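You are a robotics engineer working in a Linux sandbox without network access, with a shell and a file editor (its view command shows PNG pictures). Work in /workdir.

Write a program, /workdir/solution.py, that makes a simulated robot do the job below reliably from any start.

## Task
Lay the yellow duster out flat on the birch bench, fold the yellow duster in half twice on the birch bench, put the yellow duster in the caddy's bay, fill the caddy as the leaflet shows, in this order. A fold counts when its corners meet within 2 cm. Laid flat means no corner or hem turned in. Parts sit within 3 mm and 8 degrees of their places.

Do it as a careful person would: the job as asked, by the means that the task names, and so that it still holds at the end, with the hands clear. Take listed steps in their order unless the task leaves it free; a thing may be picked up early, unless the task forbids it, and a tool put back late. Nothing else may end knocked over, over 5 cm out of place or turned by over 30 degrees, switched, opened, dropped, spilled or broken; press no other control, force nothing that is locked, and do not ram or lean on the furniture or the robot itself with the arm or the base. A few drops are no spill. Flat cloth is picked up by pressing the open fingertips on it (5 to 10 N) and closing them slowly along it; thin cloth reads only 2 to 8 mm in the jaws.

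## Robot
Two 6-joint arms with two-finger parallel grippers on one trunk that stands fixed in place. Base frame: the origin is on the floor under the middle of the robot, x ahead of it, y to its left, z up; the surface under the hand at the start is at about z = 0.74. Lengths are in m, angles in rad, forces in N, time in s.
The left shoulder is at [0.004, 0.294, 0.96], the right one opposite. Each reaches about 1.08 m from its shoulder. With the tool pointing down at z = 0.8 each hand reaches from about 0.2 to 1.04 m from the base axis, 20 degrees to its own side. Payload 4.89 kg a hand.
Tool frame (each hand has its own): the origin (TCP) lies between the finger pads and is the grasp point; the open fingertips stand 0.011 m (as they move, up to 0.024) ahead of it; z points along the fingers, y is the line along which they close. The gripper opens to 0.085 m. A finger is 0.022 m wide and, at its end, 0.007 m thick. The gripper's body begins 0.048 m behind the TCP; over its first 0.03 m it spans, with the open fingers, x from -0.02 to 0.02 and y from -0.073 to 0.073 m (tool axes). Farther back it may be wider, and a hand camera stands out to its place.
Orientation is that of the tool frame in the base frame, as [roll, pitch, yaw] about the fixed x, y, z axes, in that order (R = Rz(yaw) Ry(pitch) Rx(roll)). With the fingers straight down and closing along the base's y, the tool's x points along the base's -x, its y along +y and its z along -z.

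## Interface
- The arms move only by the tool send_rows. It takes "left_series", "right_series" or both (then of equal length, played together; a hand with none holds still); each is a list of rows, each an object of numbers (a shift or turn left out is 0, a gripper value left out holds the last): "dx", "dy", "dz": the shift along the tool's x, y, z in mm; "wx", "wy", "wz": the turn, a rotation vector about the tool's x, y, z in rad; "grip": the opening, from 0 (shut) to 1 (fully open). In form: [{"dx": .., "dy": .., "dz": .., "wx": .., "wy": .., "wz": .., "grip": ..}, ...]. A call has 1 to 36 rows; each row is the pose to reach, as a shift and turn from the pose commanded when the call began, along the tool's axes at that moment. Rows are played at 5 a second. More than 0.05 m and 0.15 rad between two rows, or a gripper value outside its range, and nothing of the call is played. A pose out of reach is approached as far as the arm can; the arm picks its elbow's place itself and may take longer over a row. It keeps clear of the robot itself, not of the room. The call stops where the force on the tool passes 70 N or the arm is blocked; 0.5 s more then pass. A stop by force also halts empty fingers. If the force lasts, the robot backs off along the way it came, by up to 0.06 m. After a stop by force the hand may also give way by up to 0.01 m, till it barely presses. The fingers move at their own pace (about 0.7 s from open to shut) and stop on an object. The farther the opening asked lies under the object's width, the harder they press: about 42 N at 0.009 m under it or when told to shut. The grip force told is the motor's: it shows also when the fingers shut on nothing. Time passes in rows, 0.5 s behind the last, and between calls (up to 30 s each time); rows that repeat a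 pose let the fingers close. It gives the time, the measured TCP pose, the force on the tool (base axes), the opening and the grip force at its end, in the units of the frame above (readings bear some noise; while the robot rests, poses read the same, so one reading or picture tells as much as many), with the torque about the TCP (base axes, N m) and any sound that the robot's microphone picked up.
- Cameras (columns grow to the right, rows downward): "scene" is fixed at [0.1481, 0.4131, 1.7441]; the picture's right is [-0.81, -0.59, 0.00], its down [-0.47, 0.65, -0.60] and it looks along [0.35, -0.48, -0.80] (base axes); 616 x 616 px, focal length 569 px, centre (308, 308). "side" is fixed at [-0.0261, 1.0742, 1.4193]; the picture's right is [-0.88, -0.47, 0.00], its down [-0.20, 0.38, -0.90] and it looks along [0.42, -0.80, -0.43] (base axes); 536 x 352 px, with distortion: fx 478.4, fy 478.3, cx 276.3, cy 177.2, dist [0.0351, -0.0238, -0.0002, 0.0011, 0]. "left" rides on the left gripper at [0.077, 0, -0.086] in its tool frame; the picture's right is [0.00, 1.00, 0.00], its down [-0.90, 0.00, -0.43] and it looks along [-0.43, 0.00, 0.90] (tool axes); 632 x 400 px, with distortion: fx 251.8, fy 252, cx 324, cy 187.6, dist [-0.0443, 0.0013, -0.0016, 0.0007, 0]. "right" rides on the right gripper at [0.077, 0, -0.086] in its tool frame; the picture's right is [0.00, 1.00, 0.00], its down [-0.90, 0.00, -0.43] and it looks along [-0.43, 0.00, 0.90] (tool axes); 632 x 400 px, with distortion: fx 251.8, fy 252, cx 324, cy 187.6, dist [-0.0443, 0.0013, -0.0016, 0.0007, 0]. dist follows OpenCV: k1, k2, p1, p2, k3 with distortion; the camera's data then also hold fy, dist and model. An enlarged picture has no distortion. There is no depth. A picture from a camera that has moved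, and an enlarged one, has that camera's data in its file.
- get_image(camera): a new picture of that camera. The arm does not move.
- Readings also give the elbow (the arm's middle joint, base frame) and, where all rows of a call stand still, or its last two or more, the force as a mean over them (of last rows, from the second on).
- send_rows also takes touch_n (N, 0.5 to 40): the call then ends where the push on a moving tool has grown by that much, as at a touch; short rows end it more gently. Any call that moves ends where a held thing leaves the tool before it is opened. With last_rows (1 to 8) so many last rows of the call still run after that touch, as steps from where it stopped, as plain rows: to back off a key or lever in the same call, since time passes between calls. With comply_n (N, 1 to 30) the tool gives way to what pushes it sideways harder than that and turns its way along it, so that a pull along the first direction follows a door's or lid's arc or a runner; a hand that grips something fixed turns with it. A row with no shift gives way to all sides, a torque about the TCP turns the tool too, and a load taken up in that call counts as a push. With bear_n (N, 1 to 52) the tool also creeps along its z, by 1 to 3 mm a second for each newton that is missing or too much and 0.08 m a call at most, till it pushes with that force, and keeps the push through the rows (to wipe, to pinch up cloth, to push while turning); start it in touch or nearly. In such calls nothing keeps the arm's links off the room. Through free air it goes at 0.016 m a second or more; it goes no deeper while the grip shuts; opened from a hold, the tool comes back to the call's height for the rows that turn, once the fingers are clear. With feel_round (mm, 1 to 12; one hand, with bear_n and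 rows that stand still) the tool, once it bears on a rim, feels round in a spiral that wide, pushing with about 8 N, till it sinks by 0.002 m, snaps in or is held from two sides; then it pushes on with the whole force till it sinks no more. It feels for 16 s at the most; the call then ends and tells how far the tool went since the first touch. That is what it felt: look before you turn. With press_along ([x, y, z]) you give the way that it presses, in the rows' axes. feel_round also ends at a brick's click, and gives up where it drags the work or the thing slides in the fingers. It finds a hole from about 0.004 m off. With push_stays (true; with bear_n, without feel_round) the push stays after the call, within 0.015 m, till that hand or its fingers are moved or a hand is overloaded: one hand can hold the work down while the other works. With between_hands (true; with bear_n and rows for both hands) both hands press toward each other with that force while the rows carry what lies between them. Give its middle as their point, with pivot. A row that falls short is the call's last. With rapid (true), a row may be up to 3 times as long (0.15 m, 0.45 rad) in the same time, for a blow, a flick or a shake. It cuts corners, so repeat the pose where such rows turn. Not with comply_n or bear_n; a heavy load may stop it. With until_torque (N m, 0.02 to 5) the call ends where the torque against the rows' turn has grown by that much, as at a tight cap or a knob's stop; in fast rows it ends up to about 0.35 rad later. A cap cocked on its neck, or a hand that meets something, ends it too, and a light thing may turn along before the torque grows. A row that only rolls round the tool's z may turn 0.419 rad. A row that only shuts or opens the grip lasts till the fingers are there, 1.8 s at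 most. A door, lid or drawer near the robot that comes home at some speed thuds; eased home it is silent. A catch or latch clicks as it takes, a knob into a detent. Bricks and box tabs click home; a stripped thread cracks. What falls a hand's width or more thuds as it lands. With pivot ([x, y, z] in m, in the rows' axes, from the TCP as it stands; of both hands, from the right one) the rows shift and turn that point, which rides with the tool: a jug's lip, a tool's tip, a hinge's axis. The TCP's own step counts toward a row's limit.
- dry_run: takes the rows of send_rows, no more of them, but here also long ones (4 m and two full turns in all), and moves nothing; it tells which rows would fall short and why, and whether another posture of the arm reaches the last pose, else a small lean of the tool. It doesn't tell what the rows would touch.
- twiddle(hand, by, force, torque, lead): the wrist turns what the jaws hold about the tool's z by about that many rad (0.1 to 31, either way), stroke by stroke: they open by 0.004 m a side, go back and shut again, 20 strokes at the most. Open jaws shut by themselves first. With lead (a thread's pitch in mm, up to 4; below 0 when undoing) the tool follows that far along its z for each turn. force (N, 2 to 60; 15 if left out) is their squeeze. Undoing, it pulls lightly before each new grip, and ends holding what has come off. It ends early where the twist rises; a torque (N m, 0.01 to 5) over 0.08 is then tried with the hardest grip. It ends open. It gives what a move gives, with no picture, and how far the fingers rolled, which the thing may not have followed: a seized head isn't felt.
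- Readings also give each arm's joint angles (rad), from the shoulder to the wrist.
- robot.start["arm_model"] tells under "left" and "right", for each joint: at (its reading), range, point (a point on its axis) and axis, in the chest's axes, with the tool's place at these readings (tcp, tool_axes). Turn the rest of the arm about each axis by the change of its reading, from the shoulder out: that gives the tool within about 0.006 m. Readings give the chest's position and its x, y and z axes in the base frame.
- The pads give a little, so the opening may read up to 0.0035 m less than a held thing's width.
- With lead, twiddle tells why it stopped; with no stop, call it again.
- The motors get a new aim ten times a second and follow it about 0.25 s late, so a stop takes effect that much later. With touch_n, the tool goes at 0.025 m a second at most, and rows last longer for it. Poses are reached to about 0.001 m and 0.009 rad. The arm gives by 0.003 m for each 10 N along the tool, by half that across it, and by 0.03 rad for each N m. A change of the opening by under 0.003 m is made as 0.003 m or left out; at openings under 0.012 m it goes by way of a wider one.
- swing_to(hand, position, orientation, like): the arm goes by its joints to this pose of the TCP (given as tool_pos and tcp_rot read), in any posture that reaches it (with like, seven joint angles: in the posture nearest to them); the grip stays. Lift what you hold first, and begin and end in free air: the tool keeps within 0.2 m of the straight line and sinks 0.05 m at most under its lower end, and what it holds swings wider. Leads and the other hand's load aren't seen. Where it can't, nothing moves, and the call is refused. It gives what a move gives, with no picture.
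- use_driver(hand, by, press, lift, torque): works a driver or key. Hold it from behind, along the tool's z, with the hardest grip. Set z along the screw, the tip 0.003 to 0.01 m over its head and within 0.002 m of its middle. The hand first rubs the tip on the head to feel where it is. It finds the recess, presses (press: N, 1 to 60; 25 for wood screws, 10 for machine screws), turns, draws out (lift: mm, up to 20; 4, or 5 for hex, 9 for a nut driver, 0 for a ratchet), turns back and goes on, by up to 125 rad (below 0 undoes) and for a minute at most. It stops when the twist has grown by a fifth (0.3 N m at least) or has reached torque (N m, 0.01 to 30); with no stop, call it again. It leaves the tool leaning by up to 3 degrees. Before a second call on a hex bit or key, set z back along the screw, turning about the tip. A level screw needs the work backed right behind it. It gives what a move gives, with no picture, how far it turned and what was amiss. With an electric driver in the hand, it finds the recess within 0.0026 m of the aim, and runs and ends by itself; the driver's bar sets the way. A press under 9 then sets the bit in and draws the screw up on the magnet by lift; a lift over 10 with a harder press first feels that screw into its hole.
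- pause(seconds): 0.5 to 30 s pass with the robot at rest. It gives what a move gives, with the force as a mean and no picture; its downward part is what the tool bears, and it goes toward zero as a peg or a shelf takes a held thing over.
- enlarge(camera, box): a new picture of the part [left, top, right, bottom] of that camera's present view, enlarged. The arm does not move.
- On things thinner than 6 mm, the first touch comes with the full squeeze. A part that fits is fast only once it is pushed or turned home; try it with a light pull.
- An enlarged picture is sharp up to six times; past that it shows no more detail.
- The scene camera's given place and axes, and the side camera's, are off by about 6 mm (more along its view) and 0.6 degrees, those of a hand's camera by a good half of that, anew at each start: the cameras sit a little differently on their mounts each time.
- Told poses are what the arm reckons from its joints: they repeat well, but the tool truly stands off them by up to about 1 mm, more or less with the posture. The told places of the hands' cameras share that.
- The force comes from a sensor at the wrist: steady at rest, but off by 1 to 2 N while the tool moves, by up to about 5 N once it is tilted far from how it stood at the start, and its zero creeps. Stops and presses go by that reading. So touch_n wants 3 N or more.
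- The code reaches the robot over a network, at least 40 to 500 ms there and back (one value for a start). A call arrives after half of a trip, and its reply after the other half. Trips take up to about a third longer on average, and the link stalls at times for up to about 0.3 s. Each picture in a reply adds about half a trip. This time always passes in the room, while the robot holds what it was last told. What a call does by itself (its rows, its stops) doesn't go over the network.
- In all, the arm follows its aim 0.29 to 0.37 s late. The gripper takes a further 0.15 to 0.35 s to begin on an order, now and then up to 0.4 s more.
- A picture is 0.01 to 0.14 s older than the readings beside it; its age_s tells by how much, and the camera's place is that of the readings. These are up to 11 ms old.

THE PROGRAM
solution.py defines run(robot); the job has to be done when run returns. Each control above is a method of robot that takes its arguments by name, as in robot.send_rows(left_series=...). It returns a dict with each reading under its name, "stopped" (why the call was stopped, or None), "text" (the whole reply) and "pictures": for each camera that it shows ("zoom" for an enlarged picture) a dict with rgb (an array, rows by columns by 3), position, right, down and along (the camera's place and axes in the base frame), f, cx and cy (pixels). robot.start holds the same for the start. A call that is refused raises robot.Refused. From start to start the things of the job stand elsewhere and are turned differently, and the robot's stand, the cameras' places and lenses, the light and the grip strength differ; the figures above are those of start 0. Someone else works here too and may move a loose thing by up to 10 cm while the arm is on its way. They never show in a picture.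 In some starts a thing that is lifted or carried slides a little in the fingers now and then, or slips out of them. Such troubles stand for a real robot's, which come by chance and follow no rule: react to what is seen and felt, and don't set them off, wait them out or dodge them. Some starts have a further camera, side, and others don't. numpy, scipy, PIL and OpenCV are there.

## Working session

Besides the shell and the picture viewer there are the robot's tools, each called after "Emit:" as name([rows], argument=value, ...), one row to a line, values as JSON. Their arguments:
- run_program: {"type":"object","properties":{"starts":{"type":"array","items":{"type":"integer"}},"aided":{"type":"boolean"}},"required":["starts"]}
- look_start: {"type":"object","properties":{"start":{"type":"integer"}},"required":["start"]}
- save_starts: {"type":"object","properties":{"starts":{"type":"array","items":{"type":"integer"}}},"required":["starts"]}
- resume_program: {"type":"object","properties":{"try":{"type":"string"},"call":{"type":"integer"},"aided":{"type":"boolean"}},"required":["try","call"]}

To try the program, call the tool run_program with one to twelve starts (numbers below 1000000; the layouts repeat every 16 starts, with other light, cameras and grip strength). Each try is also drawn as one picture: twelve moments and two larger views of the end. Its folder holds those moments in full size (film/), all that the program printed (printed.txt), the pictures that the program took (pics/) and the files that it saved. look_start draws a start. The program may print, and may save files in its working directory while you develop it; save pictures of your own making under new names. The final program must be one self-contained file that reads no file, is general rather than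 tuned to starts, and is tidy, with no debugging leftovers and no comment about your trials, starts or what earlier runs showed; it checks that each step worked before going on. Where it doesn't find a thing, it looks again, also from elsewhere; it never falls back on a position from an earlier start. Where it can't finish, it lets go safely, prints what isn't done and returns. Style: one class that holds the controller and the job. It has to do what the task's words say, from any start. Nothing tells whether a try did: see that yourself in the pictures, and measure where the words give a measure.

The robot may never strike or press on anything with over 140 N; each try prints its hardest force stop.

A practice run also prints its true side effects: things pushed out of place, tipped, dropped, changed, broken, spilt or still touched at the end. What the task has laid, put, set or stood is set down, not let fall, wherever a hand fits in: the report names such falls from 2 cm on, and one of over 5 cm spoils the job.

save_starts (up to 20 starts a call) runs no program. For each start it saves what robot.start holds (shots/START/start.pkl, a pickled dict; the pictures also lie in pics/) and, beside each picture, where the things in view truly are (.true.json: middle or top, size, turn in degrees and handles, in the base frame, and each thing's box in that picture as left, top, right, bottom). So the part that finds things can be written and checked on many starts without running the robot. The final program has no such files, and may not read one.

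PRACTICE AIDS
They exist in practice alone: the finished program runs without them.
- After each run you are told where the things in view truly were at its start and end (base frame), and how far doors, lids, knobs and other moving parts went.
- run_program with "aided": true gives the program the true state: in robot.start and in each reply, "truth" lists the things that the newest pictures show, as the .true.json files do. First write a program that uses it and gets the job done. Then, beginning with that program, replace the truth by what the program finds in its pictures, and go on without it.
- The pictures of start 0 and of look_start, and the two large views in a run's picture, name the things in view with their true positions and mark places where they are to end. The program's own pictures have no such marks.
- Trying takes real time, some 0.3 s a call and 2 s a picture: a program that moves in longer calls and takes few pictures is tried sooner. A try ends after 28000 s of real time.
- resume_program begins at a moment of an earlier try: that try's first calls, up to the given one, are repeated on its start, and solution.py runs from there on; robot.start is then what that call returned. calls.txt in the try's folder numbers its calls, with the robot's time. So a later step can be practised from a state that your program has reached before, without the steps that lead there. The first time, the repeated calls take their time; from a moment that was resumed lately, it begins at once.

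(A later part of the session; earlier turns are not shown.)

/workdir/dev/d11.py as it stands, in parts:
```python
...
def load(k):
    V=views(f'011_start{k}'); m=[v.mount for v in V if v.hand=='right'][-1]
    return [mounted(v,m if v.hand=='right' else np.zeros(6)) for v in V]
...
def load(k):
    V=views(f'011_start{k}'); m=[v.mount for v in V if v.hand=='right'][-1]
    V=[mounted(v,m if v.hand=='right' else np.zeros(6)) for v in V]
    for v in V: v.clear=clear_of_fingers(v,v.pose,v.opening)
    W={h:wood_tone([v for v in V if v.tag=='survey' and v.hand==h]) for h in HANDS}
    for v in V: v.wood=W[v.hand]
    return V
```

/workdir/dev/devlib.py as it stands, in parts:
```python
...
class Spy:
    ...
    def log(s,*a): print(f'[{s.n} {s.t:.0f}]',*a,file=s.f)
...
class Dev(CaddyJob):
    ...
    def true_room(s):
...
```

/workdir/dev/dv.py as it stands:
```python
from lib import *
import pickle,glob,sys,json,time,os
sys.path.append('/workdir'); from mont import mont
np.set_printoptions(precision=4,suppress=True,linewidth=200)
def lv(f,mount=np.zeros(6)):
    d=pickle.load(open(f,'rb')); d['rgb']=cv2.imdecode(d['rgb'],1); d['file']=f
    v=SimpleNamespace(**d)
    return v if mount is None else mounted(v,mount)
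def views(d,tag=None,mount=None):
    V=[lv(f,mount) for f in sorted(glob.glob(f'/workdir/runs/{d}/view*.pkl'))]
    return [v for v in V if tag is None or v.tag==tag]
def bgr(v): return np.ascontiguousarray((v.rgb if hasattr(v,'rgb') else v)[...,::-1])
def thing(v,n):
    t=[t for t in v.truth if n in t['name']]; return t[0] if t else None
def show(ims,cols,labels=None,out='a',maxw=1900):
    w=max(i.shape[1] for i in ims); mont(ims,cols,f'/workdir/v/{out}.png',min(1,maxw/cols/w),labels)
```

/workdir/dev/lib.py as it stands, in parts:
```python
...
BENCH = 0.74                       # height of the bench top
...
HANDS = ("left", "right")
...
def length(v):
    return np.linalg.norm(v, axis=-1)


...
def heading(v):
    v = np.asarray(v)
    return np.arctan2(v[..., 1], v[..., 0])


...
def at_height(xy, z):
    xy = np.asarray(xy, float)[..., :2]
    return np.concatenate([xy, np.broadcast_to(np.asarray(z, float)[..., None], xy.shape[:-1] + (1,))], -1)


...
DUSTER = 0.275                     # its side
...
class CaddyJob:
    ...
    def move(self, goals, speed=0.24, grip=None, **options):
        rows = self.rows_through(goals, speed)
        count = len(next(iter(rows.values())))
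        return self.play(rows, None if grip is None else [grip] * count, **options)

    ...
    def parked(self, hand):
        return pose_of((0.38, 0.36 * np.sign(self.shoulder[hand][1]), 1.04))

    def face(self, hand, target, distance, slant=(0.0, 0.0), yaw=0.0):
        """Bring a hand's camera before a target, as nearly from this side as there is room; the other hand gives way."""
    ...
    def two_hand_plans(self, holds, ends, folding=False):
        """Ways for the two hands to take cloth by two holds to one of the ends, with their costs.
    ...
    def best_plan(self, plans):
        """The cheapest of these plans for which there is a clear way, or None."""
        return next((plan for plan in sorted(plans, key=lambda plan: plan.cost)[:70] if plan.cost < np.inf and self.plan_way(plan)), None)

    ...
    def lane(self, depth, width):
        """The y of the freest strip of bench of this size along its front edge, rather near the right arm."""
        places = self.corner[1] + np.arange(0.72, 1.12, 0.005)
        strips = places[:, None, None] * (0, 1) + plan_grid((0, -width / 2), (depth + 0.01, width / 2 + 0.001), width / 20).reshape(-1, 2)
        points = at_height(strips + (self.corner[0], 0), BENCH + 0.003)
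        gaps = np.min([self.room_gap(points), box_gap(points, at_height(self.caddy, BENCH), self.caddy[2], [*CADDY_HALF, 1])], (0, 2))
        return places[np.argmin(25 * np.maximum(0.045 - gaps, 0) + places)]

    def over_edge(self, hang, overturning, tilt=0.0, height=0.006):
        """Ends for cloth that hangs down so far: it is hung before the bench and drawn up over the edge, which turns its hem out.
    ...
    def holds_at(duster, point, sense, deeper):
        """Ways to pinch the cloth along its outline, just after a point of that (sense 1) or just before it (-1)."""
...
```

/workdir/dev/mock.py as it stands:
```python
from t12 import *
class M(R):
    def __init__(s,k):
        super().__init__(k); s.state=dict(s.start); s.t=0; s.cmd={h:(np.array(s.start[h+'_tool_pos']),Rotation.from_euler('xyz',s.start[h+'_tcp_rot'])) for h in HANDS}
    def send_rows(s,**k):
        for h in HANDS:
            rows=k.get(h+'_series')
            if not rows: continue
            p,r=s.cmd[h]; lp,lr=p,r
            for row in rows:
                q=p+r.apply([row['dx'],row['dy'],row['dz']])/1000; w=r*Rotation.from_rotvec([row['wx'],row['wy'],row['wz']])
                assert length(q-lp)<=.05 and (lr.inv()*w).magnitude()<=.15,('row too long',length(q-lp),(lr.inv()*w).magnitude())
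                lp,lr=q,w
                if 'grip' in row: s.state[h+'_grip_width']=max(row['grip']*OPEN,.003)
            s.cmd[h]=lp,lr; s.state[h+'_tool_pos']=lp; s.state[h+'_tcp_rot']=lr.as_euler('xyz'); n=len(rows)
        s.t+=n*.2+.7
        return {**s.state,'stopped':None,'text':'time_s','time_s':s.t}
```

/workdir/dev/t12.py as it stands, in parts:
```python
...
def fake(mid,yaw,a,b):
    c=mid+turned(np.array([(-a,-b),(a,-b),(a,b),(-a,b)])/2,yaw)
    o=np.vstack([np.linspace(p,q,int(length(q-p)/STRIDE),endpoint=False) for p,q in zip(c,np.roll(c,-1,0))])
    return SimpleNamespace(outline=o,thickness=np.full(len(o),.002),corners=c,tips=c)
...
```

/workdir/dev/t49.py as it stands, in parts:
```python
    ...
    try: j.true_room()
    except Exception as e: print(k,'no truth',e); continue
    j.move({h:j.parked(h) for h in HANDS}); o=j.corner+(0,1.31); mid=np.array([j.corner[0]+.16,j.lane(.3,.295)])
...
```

```bash
cd /workdir/runs; for s in 125 126 127 128 129 130 132; do echo "== $s"; grep -E "SHAPE.*stage [234]|seen|\] C " 050_start$s/log.txt | cut -c1-200 | sed 's/\[\[/[/; s/\.0//g'; grep SHAPE 050_start$s/log.txt | grep -v "^.*it[0-5] " | tail -n 1 | cut -c1-200; done
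```

```text
== 125
[204 507] SHAPE it7 stage 2 area 0.502 sides [137 137 272 280] gap 11 skew 6 h90 6 TRUE open 0.49 half 6 quarter 277 top 14 cz 4 bay 0
[204 507] C it7 (51,-104,1) (54,-377,3) (59,-381,4) (50,-106,1) tips [ 174. -162.  304.] w 85.3
[204 507]    seen [182, -104], [45, -103], [53, -383], [189, -376]]
[218 534] SHAPE it8 stage 2 area 0.489 sides [138 135 276 263] gap 10 skew 6 h90 6 TRUE open 0.51 half 7 quarter 277 top 14 cz 4 bay 0
[218 534] C it8 (42,30,-5) (36,-242,3) (41,-247,4) (40,27,-10) tips [161. -30. 302.] w 85.3
[218 534]    seen [36, 28], [37, -248], [172, -248], [174, 15]]
[223 549] C laid (44,-240,17) (37,-242,3) (41,-247,4) (42,-234,22) tips [  79. -223.   12.] w 1.9
[235 570] SHAPE it9 stage 3 area 0.252 sides [136 135 140 137] gap 5 skew 0 h90 18 TRUE open 0.25 half 12 quarter 12 top 22 cz 11 bay 0
[235 570] C it9 (41,-247,4) (36,-242,3) (41,-247,3) (38,-238,11) tips [ 160. -129.  193.] w 84.8
[235 570]    seen [172, -112], [33, -114], [35, -248], [172, -248]]
[249 598] SHAPE it10 stage 3 area 0.232 sides [128 123 139 139] gap 6 skew 2 h90 11 TRUE open 0.24 half 12 quarter 13 top 22 cz 11 bay 0
[249 598] C it10 (43,-102,4) (38,-98,3) (43,-102,3) (39,-93,11) tips [164.  10. 193.] w 84.8
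[249 598]    seen [38, 24], [36, -104], [174, -104], [177, 18]]
[263 624] SHAPE it11 stage 0 area 0.202 sides [105 113 140 140] gap 7 skew -3 h90 11 TRUE open 0.23 half 11 quarter 13 top 23 cz 10 bay 0
== 126
[197 491] SHAPE it7 stage 2 area 0.505 sides [135 137 280 273] gap 4 skew 1 h90 5 TRUE open 0.52 half 9 quarter 282 top 11 cz 7 bay 0
[197 491] C it7 (51,-301,3) (55,-307,6) (51,-583,7) (47,-578,1) tips [ 174. -361.  310.] w 85.1
[197 491]    seen [49, -304], [46, -584], [183, -581], [184, -308]]
[211 520] SHAPE it8 stage 2 area 0.477 sides [136 135 269 256] gap 5 skew 5 h90 4 TRUE open 0.50 half 20 quarter 275 top 10 cz 7 bay 0
[211 520] C it8 (40,20,-24) (43,29,-6) (37,-246,7) (33,-241,1) tips [161. -34. 294.] w 85.1
[211 520]    seen [38, 22], [33, -246], [168, -247], [174, 9]]
[495 1105] SHAPE end stage 4 area 0.309 sides [135 137 170 170] gap 3 skew -2 h90 5 TRUE open 0.49 half 19 quarter 272 top 10 cz 6 bay 0
[495 1105] C end (39,20,-29) (43,33,-16) (35,-238,6) (31,-233,1) tips [ 156. -116.  193.] w 85.1
[495 1105]    seen [36, -69], [31, -239], [168, -239], [170, -69]]
[495 1105] SHAPE end stage 4 area 0.309 sides [135 137 170 170] gap 3 skew -2 h90 5 TRUE open 0.49 half 19 quarter 272 top 10 cz 6 bay 0
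== 127
[181 489] SHAPE it6 stage 2 area 0.498 sides [136 133 275 277] gap 7 skew -4 h90 7 TRUE open 0.50 half 3 quarter 273 top 13 cz 3 bay 0
[181 489] C it6 (51,-220,3) (50,-218,1) (52,-491,1) (54,-491,2) tips [ 175. -273.  304.] w 85.2
[181 489]    seen [184, -219], [48, -214], [52, -492], [185, -493]]
[195 520] SHAPE it7 stage 2 area 0.493 sides [136 133 275 273] gap 8 skew 6 h90 6 TRUE open 0.50 half 10 quarter 272 top 12 cz 2 bay 0
[195 520] C it7 (43,25,-3) (42,22,-13) (28,-247,1) (30,-247,2) tips [158. -33. 307.] w 85.2
[195 520]    seen [40, 27], [28, -248], [161, -258], [175, 15]]
[200 537] C laid (31,-238,19) (30,-233,19) (27,-240,1) (29,-239,2) tips [  64. -225.   12.] w 2
[216 573] SHAPE it8 stage 3 area 0.254 sides [137 135 139 139] gap 7 skew 2 h90 15 TRUE open 0.26 half 10 quarter 13 top 20 cz 5 bay 0
[216 573] C it8 (30,-248,5) (25,-236,5) (27,-239,1) (28,-239,2) tips [ 154. -130.  193.] w 85.2
[216 573]    seen [32, -109], [24, -246], [163, -251], [171, -116]]
[230 604] SHAPE it9 stage 3 area 0.238 sides [133 123 139 139] gap 7 skew 7 h90 10 TRUE open 0.25 half 10 quarter 14 top 15 cz 5 bay 0
[230 604] C it9 (38,-109,5) (33,-96,5) (35,-100,1) (36,-100,2) tips [162.   8. 193.] w 85.2
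[230 604]    seen [37, 26], [32, -108], [171, -108], [175, 15]]
[240 642] C bay (205,-729,13) (203,-716,11) (207,-716,8) (212,-724,8) tips [ 286. -636.   19.] w 5.3
[253 666] SHAPE it10 stage 4 area 0.255 sides [137 133 136 143] gap 6 skew 0 h90 17 TRUE open 0.26 half 10 quarter 14 top 30 cz 13 bay 1
[253 666] C it10 (205,-729,13) (203,-716,11) (207,-716,8) (212,-724,8) tips [ 336. -615.  200.] w 84.8
[253 666]    seen [223, -593], [200, -728], [342, -745], [358, -613]]
[253 666] SHAPE it10 stage 4 area 0.255 sides [137 133 136 143] gap 6 skew 0 h90 17 TRUE open 0.26 half 10 quarter 14 top 30 cz 13 bay 1
== 128
[197 561] SHAPE it7 stage 2 area 0.495 sides [135 137 275 271] gap 6 skew 5 h90 7 TRUE open 0.51 half 4 quarter 270 top 10 cz 2 bay 0
[197 561] C it7 (53,-448,1) (54,-449,1) (50,-179,1) (54,-179,2) tips [ 178. -232.  299.] w 84.9
[197 561]    seen [188, -175], [52, -179], [54, -450], [191, -450]]
[211 595] SHAPE it8 stage 0 area 0.475 sides [138 134 252 276] gap 11 skew -12 h90 6 TRUE open 0.51 half 9 quarter 273 top 10 cz 1 bay 0
== 129
[216 573] SHAPE it7 stage 2 area 0.505 sides [135 138 274 280] gap 5 skew -2 h90 4 TRUE open 0.51 half 5 quarter 277 top 8 cz 1 bay 0
[216 573] C it7 (51,-318,1) (52,-590,1) (54,-595,1) (49,-319,1) tips [ 177. -375.  304.] w 85.2
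[216 573]    seen [185, -318], [50, -315], [52, -596], [189, -592]]
[230 606] SHAPE it8 stage 0 area 0.475 sides [137 137 273 251] gap 7 skew 16 h90 4 TRUE open 0.49 half 6 quarter 269 top 9 cz 1 bay 0
== 130
[176 409] SHAPE it6 stage 2 area 0.500 sides [136 136 272 277] gap 2 skew 3 h90 5 TRUE open 0.52 half 21 quarter 281 top 16 cz 16 bay 0
[176 409] C it6 (51,-556,5) (50,-552,4) (49,-275,1) (50,-289,16) tips [ 174. -335.  307.] w 85.3
[176 409]    seen [185, -279], [48, -278], [48, -555], [184, -551]]
[190 438] SHAPE it7 stage 2 area 0.496 sides [135 135 275 271] gap 2 skew 1 h90 5 TRUE open 0.50 half 17 quarter 279 top 9 cz 7 bay 0
[190 438] C it7 (36,-251,5) (35,-247,4) (38,28,-9) (39,21,7) tips [162. -32. 304.] w 85.3
[190 438]    seen [39, 26], [35, -250], [171, -250], [174, 21]]
[195 454] C laid (35,-249,6) (35,-245,5) (35,-239,29) (38,-242,21) tips [  71. -225.   12.] w 2
[207 474] SHAPE it8 stage 3 area 0.256 sides [138 138 137 140] gap 5 skew -2 h90 10 TRUE open 0.25 half 5 quarter 7 top 11 cz 7 bay 0
[207 474] C it8 (35,-249,1) (34,-246,1) (33,-249,7) (35,-248,2) tips [ 158. -131.  193.] w 85.3
[207 474]    seen [35, -111], [32, -248], [170, -253], [172, -113]]
[221 502] SHAPE it9 stage 3 area 0.242 sides [131 131 137 139] gap 4 skew 1 h90 7 TRUE open 0.25 half 5 quarter 6 top 10 cz 6 bay 0
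[221 502] C it9 (38,-108,1) (37,-104,1) (36,-107,6) (38,-106,2) tips [162.   9. 193.] w 85.3
[221 502]    seen [173, 23], [35, 25], [35, -106], [175, -108]]
[235 528] SHAPE it10 stage 3 area 0.234 sides [127 124 136 142] gap 4 skew 5 h90 8 TRUE open 0.25 half 7 quarter 9 top 13 cz 7 bay 0
[235 528] C it10 (37,-105,1) (37,-102,1) (33,-99,7) (36,-103,2) tips [161.   9. 193.] w 85.3
[235 528]    seen [38, 23], [32, -104], [174, -107], [174, 17]]
[249 554] SHAPE it11 stage 3 area 0.225 sides [123 119 136 142] gap 5 skew 6 h90 9 TRUE open 0.24 half 8 quarter 11 top 14 cz 7 bay 0
[249 554] C it11 (37,-101,1) (37,-98,1) (32,-93,7) (36,-98,2) tips [159.  12. 193.] w 85.3
[249 554]    seen [37, 24], [32, -99], [175, -102], [173, 17]]
[527 1148] TROUBLE stop the duster isn't to be seen
[263 580] SHAPE it12 stage 0 area 0.191 sides [104  99 137 144] gap 6 skew 5 h90 9 TRUE open 0.22 half 8 quarter 12 top 15 cz 7 bay 0
== 132
[180 458] SHAPE it6 stage 2 area 0.504 sides [136 137 279 274] gap 5 skew -0 h90 4 TRUE open 0.51 half 4 quarter 276 top 8 cz 5 bay 0
[180 458] C it6 (50,-500,5) (53,-226,3) (53,-224,2) (51,-500,1) tips [ 175. -283.  304.] w 85.2
[180 458]    seen [52, -226], [47, -504], [184, -502], [188, -228]]
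[2756 1500] SHAPE it8 stage 0 area 0.476 sides [114 154 256 300] gap 38 skew -40 h90 17 TRUE open 0.49 half 145 quarter 307 top 22 cz 2 bay 0
```

```bash
cd /workdir/runs; grep -n "  !" 050_start130/log.txt | cut -c1-420 | head; grep -n DRY 050_start132/log.txt | head -4 | cut -c1-300;  grep DRY 050_start132/log.txt | cut -d' ' -f4- | sed 's/[0-9.]\+/N/g' | sort | uniq -c | sort -rn | head -5 | cut -c1-300; grep -n DRY 050_start130/log.txt | cut -c1-300; grep -n "  !" 050_start127/log.txt | cut -c1-300; cat ../dev/vp.py
```

```text
22:[111 249]    ! dry_run ["left hand would fall short: row 12, 13 (row 12: the arm would meet the robot's body; short by 0.162 m and 0.0 rad; another posture of the arm reaches the last pose)", 'right hand would fall short: row 12 (row 12: the arm would meet the other arm; short by 0.206 m and 0.0 rad; another posture of the arm reaches the last pose)']
30:[138 322]    ! send_rows ['stopped in row 3 (left hand): the held thing left the tool; the commanded pose is now the measured one']
84:[321 723]    ! send_rows ['the right forearm leant on something, up to 52 N', 'hardest press of base, trunk or arm so far: 52 N']
86:[322 725]    ! send_rows ['the right forearm leant on something, up to 53 N', 'hardest press of base, trunk or arm so far: 52 N']
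87:[323 726]    ! send_rows ['the right forearm leant on something, up to 50 N', 'hardest press of base, trunk or arm so far: 52 N']
88:[324 731]    ! send_rows ['hardest press of base, trunk or arm so far: 52 N']
89:[326 734]    ! send_rows ['hardest press of base, trunk or arm so far: 52 N']
90:[328 737]    ! send_rows ['hardest press of base, trunk or arm so far: 52 N']
92:[330 740]    ! send_rows ['hardest press of base, trunk or arm so far: 52 N']
93:[331 743]    ! send_rows ['hardest press of base, trunk or arm so far: 52 N']
39:[195 490] DRY right hand would fall short: row 3, 4 (row 3: joint 3 at its end (1 is at the shoulder); short by 0.004 m and 0.0 rad; another posture of the arm reaches the last pose)
41:[196 490] DRY right hand would fall short: row 3, 4 (row 3: joint 3 at its end (1 is at the shoulder); short by 0.004 m and 0.0 rad; another posture of the arm reaches the last pose)
43:[197 490] DRY right hand would fall short: row 3, 4 (row 3: joint 3 at its end (1 is at the shoulder); short by 0.004 m and 0.0 rad; another posture of the arm reaches the last pose)
45:[198 490] DRY right hand would fall short: row 3, 4 (row 3: joint 3 at its end (1 is at the shoulder); short by 0.004 m and 0.0 rad; another posture of the arm reaches the last pose)
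   2527 right hand would fall short: row N, N (row N: joint N at its end (N is at the shoulder); short by N m and N rad; another posture of the arm reaches the last pose)
23:[111 249] DRY left hand would fall short: row 12, 13 (row 12: the arm would meet the robot's body; short by 0.162 m and 0.0 rad; another posture of the arm reaches the last pose)
34:[169 465]    ! send_rows ['right hand out of reach, approached as far as the arm can: row 6 (row 6: joint 3 at its end (1 is at the shoulder); short by 0.005 m and 0.0 rad)']
from dv import *
# vp.py COLS RUN tagprefix,...   first view of each matching tag (all for p*)
ims=[];lab=[]
for spec in sys.argv[2:]:
    run,pre=spec.split(':'); seen=set()
    for v in views(glob.glob('/workdir/runs/'+run+'*')[0].split('/')[-1]):
        if any(v.tag.startswith(p) for p in pre.split(',')):
            if v.tag[0]=='p': ims.append(bgr(v)); lab.append(v.tag)
            else:
                seen_n=sum(1 for s in seen if s[0]==v.tag); seen.add((v.tag,v.file))
                if seen_n==int(os.environ.get('N',2)): ims.append(cv2.resize(bgr(v),(632,400))); lab.append(run[-3:]+v.tag)
show(ims,int(sys.argv[1]),lab,maxw=int(os.environ.get('W',1500)))
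```

```bash
cd /workdir/dev; cat vc.py; python3 vc.py 9 050_start133 050_start134 050_start135 050_start131 050_start124
```

```text
from dv import *
import os
def states(d):
    V=views(d); out=[]
    for v in V: v.__dict__.update(vars(mounted(v,v.mount)))
    for tag in sorted({v.tag for v in V if v.tag[:2] in('it','fo')},key=lambda t:[v.tag for v in V].index(t)):
        W=[v for v in V if v.tag==tag]; f=W[-1].file.replace('view','note')
        out.append((tag,W,pickle.load(open(f,'rb')) if os.path.exists(f) else None))
    return out
def draw(W,note,half=0.19,hems=False):
    t=thing(W[0],'duster'); c=np.array(t['centre'][:2]); g=plan_grid(c-half,c+half,0.001)
    v=W[0]; im=bgr(sample(v.rgb,project(v,at_height(g,0.742))))[::-1,::-1].copy()
    P=lambda p:tuple(np.round((c+half-np.array(p[:2]))*1000-1).astype(int)[::-1])
    try:
        D=trace_duster(W[-4:],g,0.74); o,s=D.outline,D.thickness; im=bgr(sample(W[1].rgb,project(W[1],at_height(g,0.742))))[::-1,::-1].copy() if 0 else im
        for p,e in zip(o,s): cv2.circle(im,P(p),1,(0,255,0) if e<0.0025 else (255,255,0) if e<0.0045 else (255,0,0) if e<0.0085 else (0,0,255),-1)
        if hems: note=dict(hem=find_hems(D)[0][1],pinches={})
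    except Exception as e: print(e)
    for k,p in enumerate(t['own_corners']):
        cv2.circle(im,P(p),5,(255,255,255) if p[2]<0.744 else (255,0,255),1); cv2.putText(im,str(k),tuple(np.array(P(p))+6),0,0.45,(255,255,255),1)
    if note:
        if 'hem' in note: cv2.line(im,P(note['hem'][0][0]),P(note['hem'][1][0]),(0,0,0),1)
        for h,p in note['pinches'].items():
            q=p[:3]+0.022*axes_of(p)[:,2]; y=axes_of(p)[:,1]*0.02; cv2.line(im,P(q-y),P(q+y),(0,0,0),3); cv2.putText(im,h[0],P(q),0,0.5,(0,255,255),1)
    return im,t['lies_open']
if __name__=='__main__':
    ims=[];lab=[]
    for d in sys.argv[2:]:
        last=None
        for tag,W,note in states(d):
            t=thing(W[0],'duster')
            if not t: continue
            last=t['own_corners']
            im,o=draw(W,note); ims.append(im); lab.append(f'{d} {tag} {o}')
    show(ims,int(sys.argv[1]),lab)
```

View /workdir/v/a.png

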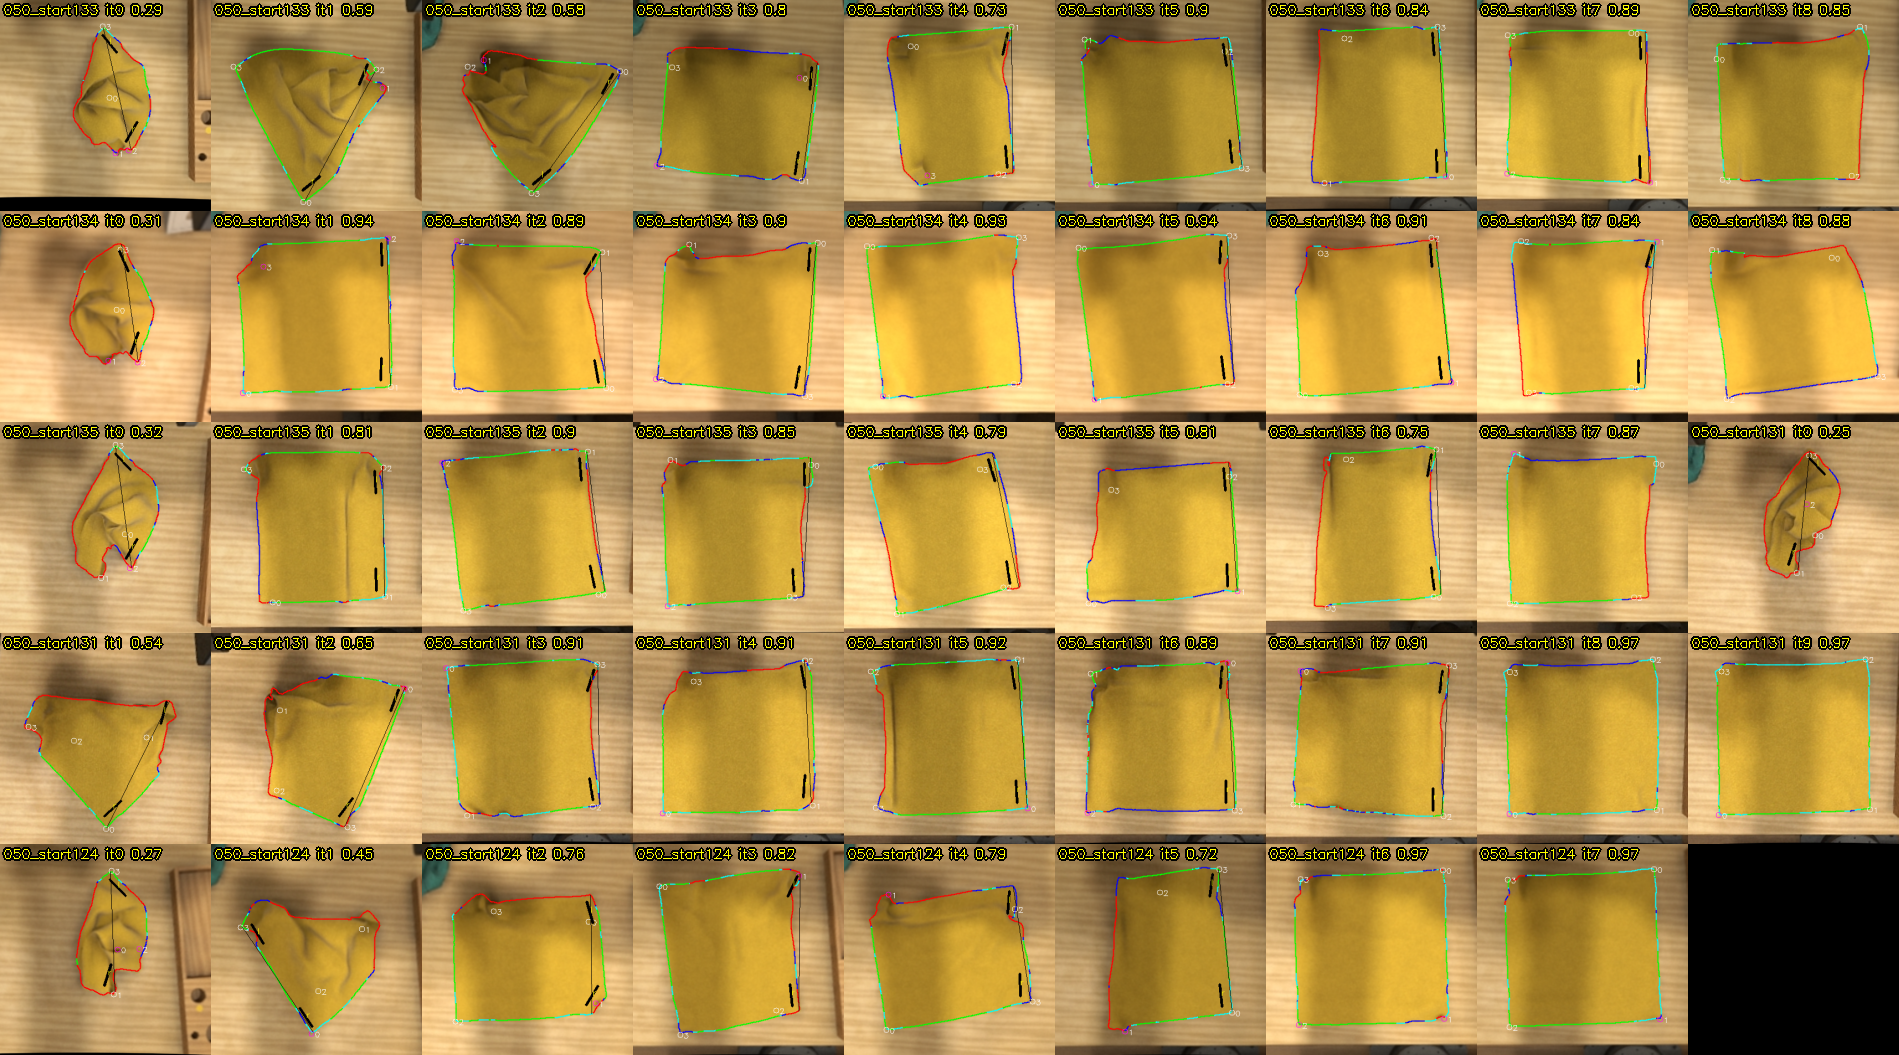

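```bash
cd /workdir/dev; cat > t50.py <<'E'
from dv import *
import re
def sides(d):
    o=d.outline; c=d.corners; idx=length(o[:,None]-c).argmin(0); out={}
    for k in range(4):
        a,b=idx[k],idx[(k+1)%4]; n=(b-a)%len(o); I=(a+np.arange(n))%len(o)
        h=heading(c[(k+1)%4]-c[k]); name='RFLN'[int(np.round(h/(np.pi/2)))%4]
        out[name]=[np.median(t)*1000 for t in np.array_split(d.thickness[I][3:-3],4)]
    return out
for run in sorted(glob.glob('/workdir/runs/050_*')+glob.glob('/workdir/runs/045_*')):
    L=open(run+'/log.txt').read().split('SHAPE')
    print(run[-12:])
    for f in sorted(glob.glob(run+'/shape_it*.pkl'),key=lambda f:int(re.findall(r'it(\d+)',f)[0])):
        tag,steps,t,d=pickle.load(open(f,'rb'))
        if not hasattr(d,'share'): d.share=d.area/DUSTER**2 if d.area<.2 else d.area
        if d.share<.7 or not t: continue
        S=sides(d); seg=[l for l in L if l.startswith(' '+tag+' ')][0]
        st=re.search(r'stretch (\S+) (\S+) (\S+)',seg); pl=re.search(r"splay \{'left': (\S+), 'right': (\S+)\} first (\S+) .*course (\d) (\w)",seg); pi=re.findall(r'pinched \[(.*?)\] \[(.*?)\]',seg)
        print(' ',tag,'%.2f'%d.share,' '.join(n+':'+''.join('%x'%min(15,max(0,round(x))) for x in S.get(n,[])) for n in 'FLNR'),'len',(d.sides.ravel()*1000).round().astype(int),'->',pl and '%s s%s,%s c%s f%.1f'%(pl[5],pl[1],pl[2],pl[4],float(pl[3])),st and 'g%.0f>%.0f(%.0f)'%tuple(1000*float(st[i]) for i in(1,3,2)) or '')
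E
python3 t50.py 2>&1 | cut -c1-150
```

```text
045_start112
  it2 0.77 F:91b9 L:fab9 N:3113 R:4132 len [226 222 251 273] -> 0 s0,0.25 c2 f0.1 g183>193(193)
  it3 0.96 F:3112 L:3138 N:6311 R:1114 len [267 266 271 270] -> 0 s0,0.5 c1 f-0.0 g116>143(166)
  it4 0.72 F:3122 L:bb7d N:733a R:4311 len [185 211 277 268] -> 0 s0,0.25 c1 f0.1 g171>181(181)
  it5 0.92 F:4311 L:8113 N:3211 R:96c7 len [256 254 271 272] -> None 
045_start113
  it1 0.71 F:a115 L:f113 N:1117 R:f7a8 len [219 187 270 262] -> 0 s0,0.25 c0 f0.1 g155>184(335)
  it2 0.78 F:5236 L:7113 N:5112 R:1112 len [210 236 254 269] -> 0 s0,0.5 c0 f0.0 g129>209(209)
  it3 0.95 F:3232 L:4113 N:4213 R:4112 len [264 271 273 265] -> None 
  it4 0.98 F:3222 L:2113 N:3112 R:3112 len [270 270 272 270] -> None 
  it5 0.99 F:2122 L:2102 N:2112 R:2112 len [271 273 273 273] -> None 
  it6 0.99 F:2222 L:2112 N:3112 R:3112 len [271 273 272 274] -> 0 s0,0 c0 f1.6 
045_start114
  it4 0.73 F:5222 L:2235 N:e312 R:226f len [291 157 255 280] -> 0 s0,0 c0 f1.6 g165>183(335)
  it6 0.79 F:1225 L:3224 N:d411 R:bc9f len [283 205 242 256] -> 0 s0,0.7 c0 f0.3 g96>108(156)
  it7 0.80 F:e833 L:1111 N:3324 R:a222 len [198 272 270 257] -> 0 s0,0.7 c0 f0.2 g154>164(164)
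  it8 0.94 F:3212 L:5254 N:1111 R:2133 len [255 270 268 268] -> None 
  it9 0.96 F:4222 L:4343 N:1112 R:2233 len [269 266 269 268] -> None 
  it10 0.96 F:4222 L:3243 N:1112 R:2233 len [270 267 270 268] -> None 
045_start115
  it5 0.91 F:4247 L:8b32 N:2333 R:4211 len [272 252 253 273] -> 0 s0,0.25 c0 f-0.1 g175>199(325)
  it6 0.91 F:3212 L:a135 N:4b43 R:2323 len [240 281 252 276] -> 0 s0.25,0.5 c0 f0.0 g171>201(201)
  it7 0.97 F:2222 L:3212 N:6135 R:3432 len [271 265 272 272] -> None 
  it8 0.98 F:2222 L:2212 N:3134 R:3431 len [271 268 270 272] -> None 
045_start116
  it1 0.72 F:1111 L:22ff N: R:1222 len [154 285 263 265] -> 0 s0,0 c0 f1.2 g170>198(220)
  it2 0.98 F:2223 L:2325 N:5323 R:2223 len [271 270 269 272] -> None 
  it3 0.98 F:1112 L:2224 N:4212 R:1123 len [269 270 269 272] -> 0 s0,0 c0 f1.6 
045_start117
  it1 0.94 F:2222 L:4112 N:1122 R:3234 len [260 269 274 263] -> None 
  it2 0.97 F:2112 L:3111 N:1112 R:3233 len [270 269 276 266] -> None 
  it3 0.98 F:2112 L:2112 N:1122 R:3233 len [271 270 277 266] -> 0 s0,0 c0 f1.6 
045_start118
  it1 0.87 F:7111 L:fc12 N:2232 R:1124 len [276 222 279 262] -> 0 s0,0.7 c0 f0.0 g157>170(227)
  it2 0.83 F:011d L:4103 N:4301 R:35a2 len [253 211 262 277] -> 0 s0,0.25 c0 f0.1 g167>176(277)
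  it3 0.83 F:6cef L:1113 N:3103 R:2102 len [216 243 272 271] -> 0 s0,0.5 c0 f-0.0 g141>161(261)
  it4 0.83 F:3112 L:fb9b N:a124 R:5112 len [242 222 266 275] -> 0 s0,0.7 c0 f-0.0 g167>187(227)
  it5 0.95 F:1005 L:a111 N:2112 R:1122 len [258 273 268 272] -> None 
  it6 0.97 F:2103 L:6101 N:1112 R:1001 len [269 271 271 269] -> 0 s0,0.25 c0 f1.6 
045_start119
  it1 0.86 F:5112 L:3613 N:2123 R:214f len [277 221 273 253] -> 0 s0,0.5 c0 f0.1 g131>144(211)
  it2 0.92 F:2112 L:2112 N:f223 R:2113 len [251 270 274 258] -> 0 s0,0.25 c0 f0.0 g161>183(261)
  it3 0.98 F:1111 L:2112 N:1112 R:2111 len [270 272 275 268] -> None 
  it4 0.98 F:1112 L:2112 N:1112 R:2111 len [270 270 272 270] -> 0 s0,0 c0 f1.6 
045_start120
  it3 0.96 F:3112 L:2134 N:5324 R:4212 len [271 265 273 271] -> None 
  it4 0.98 F:2111 L:1134 N:4213 R:4211 len [273 269 272 271] -> None 
  it5 0.99 F:3112 L:2134 N:4223 R:4212 len [271 271 272 273] -> 0 s0,0 c0 f1.6 
045_start121
  it3 0.74 F:111e L:936c N:f112 R:3101 len [185 227 266 271] -> 0 s0,0.25 c0 f-0.0 g169>199(309)
  it4 0.98 F:2002 L:2233 N:4213 R:3201 len [274 268 274 270] -> None 
  it5 0.98 F:1001 L:2233 N:3113 R:3200 len [273 267 271 273] -> 0 s0,0 c0 f1.6 
045_start122
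  it3 0.72 F:f986 L:7ffa N:3112 R:3538 len [217 251 211 258] -> 0 s0,0.5 c1 f-0.1 g132>150(252)
  it4 0.85 F:3224 L:dac8 N:4212 R:1112 len [253 219 268 271] -> 0 s0,0.5 c0 f0.0 g170>185(250)
  it5 0.96 F:2222 L:3324 N:e424 R:4393 len [263 274 279 263] -> None 
  it6 0.97 F:2223 L:3324 N:4213 R:4393 len [278 263 266 276] -> 0 s0,0.5 c0 f0.1 g161>199(231)
  it7 0.98 F:4233 L:3122 N:2213 R:2112 len [271 271 270 272] -> None 
  it8 0.98 F:3223 L:2112 N:2212 R:3112 len [270 270 271 272] -> None 
  it9 0.99 F:3323 L:2112 N:2223 R:3122 len [270 272 270 275] -> None 
  it10 0.96 F:4334 L:3222 N:2225 R:ff22 len [271 262 272 271] -> None 
045_start123
  it4 0.83 F:211f L:5b8b N:8211 R:1233 len [251 216 265 270] -> 0 s0,0.25 c0 f0.1 g165>199(265)
  it5 0.97 F:2124 L:3223 N:3355 R:3221 len [273 267 274 267] -> None 
  it6 0.97 F:2223 L:2223 N:3334 R:4231 len [272 266 273 269] -> 0 s0,0 c0 f1.6 
050_start124
  it2 0.76 F:cdff L:2222 N:3223 R:2122 len [216 217 260 275] -> E s0,0.5 c0 f0.1 g120>190(190)
  it3 0.82 F:2232 L:3113 N:4113 R:98bf len [237 222 275 263] -> E s0,0.25 c0 f0.0 g162>180(212)
  it4 0.79 F:5adb L:a222 N:2013 R:41e5 len [225 217 262 274] -> E s0,0.25 c0 f0.2 g113>129(233)
  it5 0.72 F:4212 L:debe N:f222 R:3132 len [177 231 267 267] -> E s0,0.25 c0 f0.1 g161>180(311)
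  it6 0.96 F:4225 L:9222 N:1125 R:4123 len [268 270 271 272] -> None 
  it7 0.98 F:3114 L:5112 N:1113 R:4123 len [271 270 271 273] -> None 
050_start125
  it2 0.82 F:7112 L:c764 N:411b R:3113 len [244 217 264 278] -> E s0,0.5 c0 f-0.1 g136>157(186)
  it3 0.92 F:3115 L:a223 N:d001 R:3211 len [281 248 273 268] -> E s0.25,0.25 c1 f0.0 
  it4 0.92 F:5211 L:fb75 N:4223 R:4222 len [242 279 272 274] -> E s0.25,0.25 c0 f0.0 
  it5 0.97 F:3112 L:1112 N:3244 R:3212 len [269 270 270 271] -> None 
  it6 0.98 F:4112 L:2212 N:3244 R:3222 len [273 269 269 274] -> F s0,0.25 c0 f1.6 
050_start126
  it2 0.72 F:978d L:0013 N:3011 R:3119 len [201 199 273 270] -> X s0,0 c0 f1.7 g168>199(338)
  it3 0.81 F:79a8 L:b002 N:2201 R:4111 len [225 223 273 272] -> E s0,0.7 c0 f0.0 g103>128(153)
  it4 0.78 F:6111 L:fc94 N:4213 R:3222 len [148 283 299 273] -> E s0,0.25 c0 f0.1 g166>184(316)
  it5 0.98 F:3212 L:1015 N:1022 R:3212 len [271 270 275 269] -> None 
  it6 0.98 F:3212 L:1014 N:1122 R:3212 len [272 269 273 270] -> F s0,0 c0 f1.6 
050_start127
  it1 0.71 F:1111 L:2f12 N:1346 R:dcd9 len [171 226 272 256] -> X s0,0.5 c0 f-0.1 g147>158(227)
  it2 0.74 F:adbf L:3145 N:4311 R:1122 len [188 226 267 278] -> E s0,0.7 c0 f-0.3 g121>191(191)
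  it3 0.81 F:2112 L:ffec N:4122 R:2013 len [237 213 275 275] -> E s0,0.25 c0 f0.2 g166>176(256)
  it4 0.96 F:1111 L:6324 N:2139 R:3212 len [271 264 273 270] -> None 
  it5 0.98 F:1001 L:3212 N:2124 R:2212 len [274 267 272 272] -> F s0,0 c0 f1.6 
050_start128
  it3 0.83 F:4398 L:46bb N:2111 R:1124 len [198 272 263 281] -> E s0,0.5 c1 f-0.0 g166>176(176)
  it4 0.89 F:4222 L:3d76 N:3356 R:2122 len [248 243 266 276] -> E s0,0.25 c1 f-0.0 g171>183(191)
  it5 0.98 F:3222 L:2101 N:2015 R:3244 len [272 271 278 267] -> None 
  it6 0.97 F:4323 L:2111 N:2013 R:4245 len [272 268 271 271] -> F s0.7,0.5 c3 f1.6 
050_start129
  it2 0.82 F:9b99 L:3113 N:5114 R:2113 len [211 248 273 268] -> E s0,0.5 c0 f-0.0 g144>211(214)
  it3 0.84 F:3123 L:faba N:3114 R:3122 len [218 250 270 274] -> E s0,0.25 c0 f-0.0 g169>196(339)
  it4 0.94 F:3111 L:f212 N:2012 R:4214 len [250 284 270 267] -> E s0,0.5 c0 f0.1 g160>188(220)
  it5 0.98 F:2112 L:2112 N:4123 R:3112 len [268 271 275 271] -> None 
  it6 0.98 F:2112 L:2111 N:2112 R:2112 len [272 270 271 273] -> F s0,0 c0 f1.6 
050_start130
  it2 0.84 F:b447 L:6222 N:5120 R:3131 len [229 241 271 272] -> E s0.25,0.5 c1 f-0.0 g112>129(192)
  it3 0.81 F:2213 L:ffb2 N:3222 R:7011 len [174 284 291 273] -> E s0,0.25 c1 f0.0 g162>184(312)
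  it4 0.98 F:3112 L:5323 N:3312 R:2223 len [271 270 272 270] -> None 
  it5 0.97 F:3112 L:3212 N:3211 R:2222 len [269 268 270 271] -> F s0,0 c0 f1.6 
050_start131
  it3 0.91 F:2113 L:4242 N:9431 R:59a9 len [256 245 275 269] -> E s0,0.25 c0 f0.1 g161>182(331)
  it4 0.90 F:7a76 L:d112 N:3141 R:5221 len [248 259 267 275] -> E s0,0.25 c0 f0.0 g158>179(328)
  it5 0.92 F:5322 L:4ffb N:2112 R:3232 len [247 254 272 273] -> E s0,0.25 c0 f0.0 g166>172(326)
  it6 0.90 F:4135 L:6434 N:7867 R:212c len [239 278 255 269] -> E s0,0.5 c0 f0.1 g168>199(208)
  it7 0.91 F:22e9 L:3134 N:5544 R:5ad7 len [235 283 271 254] -> E s0,0.25 c0 f-0.0 g173>198(333)
  it8 0.97 F:5555 L:3223 N:3244 R:3343 len [268 268 276 267] -> None 
  it9 0.97 F:4444 L:2112 N:2122 R:3333 len [271 265 275 270] -> None 
050_start132
  it2 0.81 F:339b L:612b N:5421 R:1112 len [221 231 269 271] -> E s0,0.5 c0 f-0.1 g131>158(161)
  it3 0.85 F:2113 L:6da8 N:2119 R:4311 len [225 248 272 269] -> E s0,0.25 c0 f0.0 g164>186(204)
  it4 0.97 F:3212 L:1123 N:4211 R:103b len [267 273 273 270] -> None 
  it5 0.98 F:3212 L:1123 N:3112 R:1129 len [271 270 268 274] -> F s0,0 c0 f1.7 
050_start133
  it3 0.80 F:668c L:2116 N:3167 R:3122 len [223 230 264 275] -> E s0,0.5 c0 f-0.1 g115>141(185)
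  it4 0.72 F:2113 L:763b N:4119 R:46f5 len [209 197 272 261] -> E s0,0.25 c0 f0.1 g168>194(308)
  it5 0.90 F:6fe5 L:3113 N:3113 R:4114 len [262 237 271 273] -> E s0,0.5 c0 f0.1 g135>156(185)
  it6 0.84 F:3113 L:ffc8 N:8123 R:3113 len [213 247 275 274] -> E s0,0.25 c0 f0.1 g171>198(311)
  it7 0.88 F:2011 L:5103 N:1114 R:c9e9 len [242 254 262 276] -> E s0,0.25 c0 f0.0 g175>197(305)
  it8 0.86 F:8da4 L:2112 N:5114 R:cad6 len [247 252 273 240] -> None 
050_start134
  it1 0.94 F:4114 L:d113 N:2242 R:2223 len [266 269 272 264] -> E s0,0.7 c0 f0.0 g167>185(217)
  it2 0.88 F:1113 L:5113 N:7112 R:7cf2 len [224 277 265 261] -> E s0,0.25 c0 f0.1 g164>178(274)
  it3 0.89 F:6fba L:1113 N:5214 R:4112 len [213 273 271 275] -> E s0,0.7 c0 f-0.1 g174>196(224)
  it4 0.93 F:2112 L:2124 N:4122 R:7673 len [259 251 274 267] -> None 
  it5 0.93 F:1111 L:1114 N:3122 R:7673 len [262 251 271 270] -> E s0,0.7 c0 f0.1 g168>201(218)
  it6 0.91 F:99ba L:d101 N:2224 R:4122 len [260 261 257 275] -> E s0,0.25 c0 f0.1 g163>174(293)
  it7 0.83 F:3113 L:579c N:7113 R:6cd3 len [245 216 269 267] -> E s0,0.5 c0 f-0.0 g172>198(252)
  it8 0.87 F:bde2 L:2113 N:8665 R:312f len [251 236 266 274] -> None 
050_start135
  it1 0.81 F:3112 L:f776 N:2133 R:4445 len [223 230 270 269] -> E s0,0.5 c0 f0.0 g136>153(216)
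  it2 0.90 F:4314 L:5112 N:3111 R:5ab8 len [249 254 270 266] -> E s0,0.25 c0 f0.1 g155>185(255)
  it3 0.85 F:443b L:7113 N:3001 R:7bf2 len [260 239 259 251] -> E s0,0.5 c0 f-0.1 g152>179(212)
  it4 0.78 F:7dd3 L:35a8 N:3211 R:c645 len [236 226 278 232] -> E s0,0.25 c0 f0.2 g148>169(258)
  it5 0.80 F:9566 L:7dd2 N:7336 R:2112 len [240 240 232 279] -> E s0,0.5 c0 f0.1 g133>145(213)
  it6 0.75 F:2223 L:ffdc N:6342 R:3783 len [181 229 272 272] -> E s0,0.25 c0 f0.1 g167>184(257)
  it7 0.86 F:4664 L:2222 N:3115 R:dcd3 len [239 262 256 256] -> None 
```

```bash
cd /workdir/dev; cat > t51.py <<'E'
from mock import *
for k in map(int,sys.argv[1:]):
    j=Dev(M(k)); j.log=lambda *a:0
    try: j.true_room()
    except Exception as e: print(k,'no truth',e); continue
    j.move({h:j.parked(h) for h in HANDS}); out=[]
    mid=np.array([j.corner[0]+.17,j.lane(.3,.295)]); j.face('left',at_height(mid,BENCH),.4)
    F=fake(mid,0,.272,.272); n=len(F.outline)//4
    for side,name in ((0,'R'),(2,'L'),(3,'N')):
        t=time.time()
        holds=j.holds_at(F,side*n,1,0),j.holds_at(F,(side+1)*n%len(F.outline),-1,0)
        p=j.best_plan(j.two_hand_plans(holds,j.over_edge(.263,np.inf)))
        out.append(name+(' none' if not p else ' c%.1f g%.0f k%d s%s lean %.2f,%.2f'%(p.cost,p.gap*1000,p.courses.index(p.course),list(p.splays.values()),*[length(q[4:]) for q in p.pinches.values()]))+' t%.0f'%(time.time()-t))
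    print(k,j.corner,'lane',(mid-j.corner).round(2),'|',' | '.join(out))
E
(python3 t51.py 0 1 2 3 4 5 6 7 > o1.txt 2>&1 &  python3 t51.py 8 9 10 11 12 13 14 15 > o2.txt 2>&1; wait); cat o1.txt o2.txt
```

```text
Still running in the background as job /tmp/bash_jobs.1000/6aed0e7b0cd5 (pid 13109).
```

```bash
cd /workdir/dev; cat o1.txt o2.txt; ps aux --sort=-%cpu | head -8 | cut -c1-200; uptime
```

```text
8 [ 0.33  -0.685] lane [0.17 0.96] | R c0.4 g172 k0 s[0, 0.25] lean 0.00,0.45 t3 | L none t67 | N none t1
9 [ 0.38  -0.585] lane [0.17 0.87] | R c0.4 g172 k0 s[0, 0.25] lean 0.00,0.45 t2 | L none t92 | N none t1
10 [ 0.28  -0.635] lane [0.17 0.96] | R c0.4 g172 k0 s[0, 0.25] lean 0.00,0.45 t1 | L none t50 | N none t1
11 [ 0.28  -0.585] lane [0.17 0.9 ] | R c0.4 g172 k0 s[0, 0.5] lean 0.00,0.45 t2 | L none t81 | N none t1
12 [ 0.38  -0.635] lane [0.17 0.93] | R c0.4 g172 k0 s[0, 0.25] lean 0.00,0.45 t2 | L none t84 | N none t1
13 [ 0.33  -0.635] lane [0.17 1.  ] | R c0.8 g172 k0 s[0, 0.25] lean 0.00,0.45 t4 | L none t28 | N none t1
14 [ 0.38  -0.635] lane [0.17 0.87] | R c0.4 g172 k0 s[0.25, 0.25] lean 0.00,0.25 t2 | L none t93 | N none t1
15 [ 0.33  -0.585] lane [0.17 0.94] | R c0.4 g172 k0 s[0, 0.25] lean 0.00,0.45 t1 | L none t62 | N none t1
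USER       PID %CPU %MEM    VSZ   RSS TTY      STAT START   TIME COMMAND
root         1  0.3  0.3  67808 14668 ?        S<Ll Dec24   3:34 /process_api --firecracker-init --addr 0.0.0.0:2024 --max-ws-buffer-size 32768 --block-local-connections --log-vsock-port 5002 --contro
root     12787  0.2  0.0      0     0 ?        I    04:12   0:02 [kdamond.0]
root     12672  0.0  0.0      0     0 ?        I    03:02   0:01 [kworker/1:2-cgroup_pidlist_destroy]
root     12744  0.0  0.0      0     0 ?        I    03:24   0:00 [kworker/0:2-virtio_vsock]
root     12797  0.0  0.0      0     0 ?        I    04:14   0:00 [kworker/1:1-cgroup_pidlist_destroy]
 04:30:08 up 15:16,  0 users,  load average: 2.01, 1.78, 1.03
```

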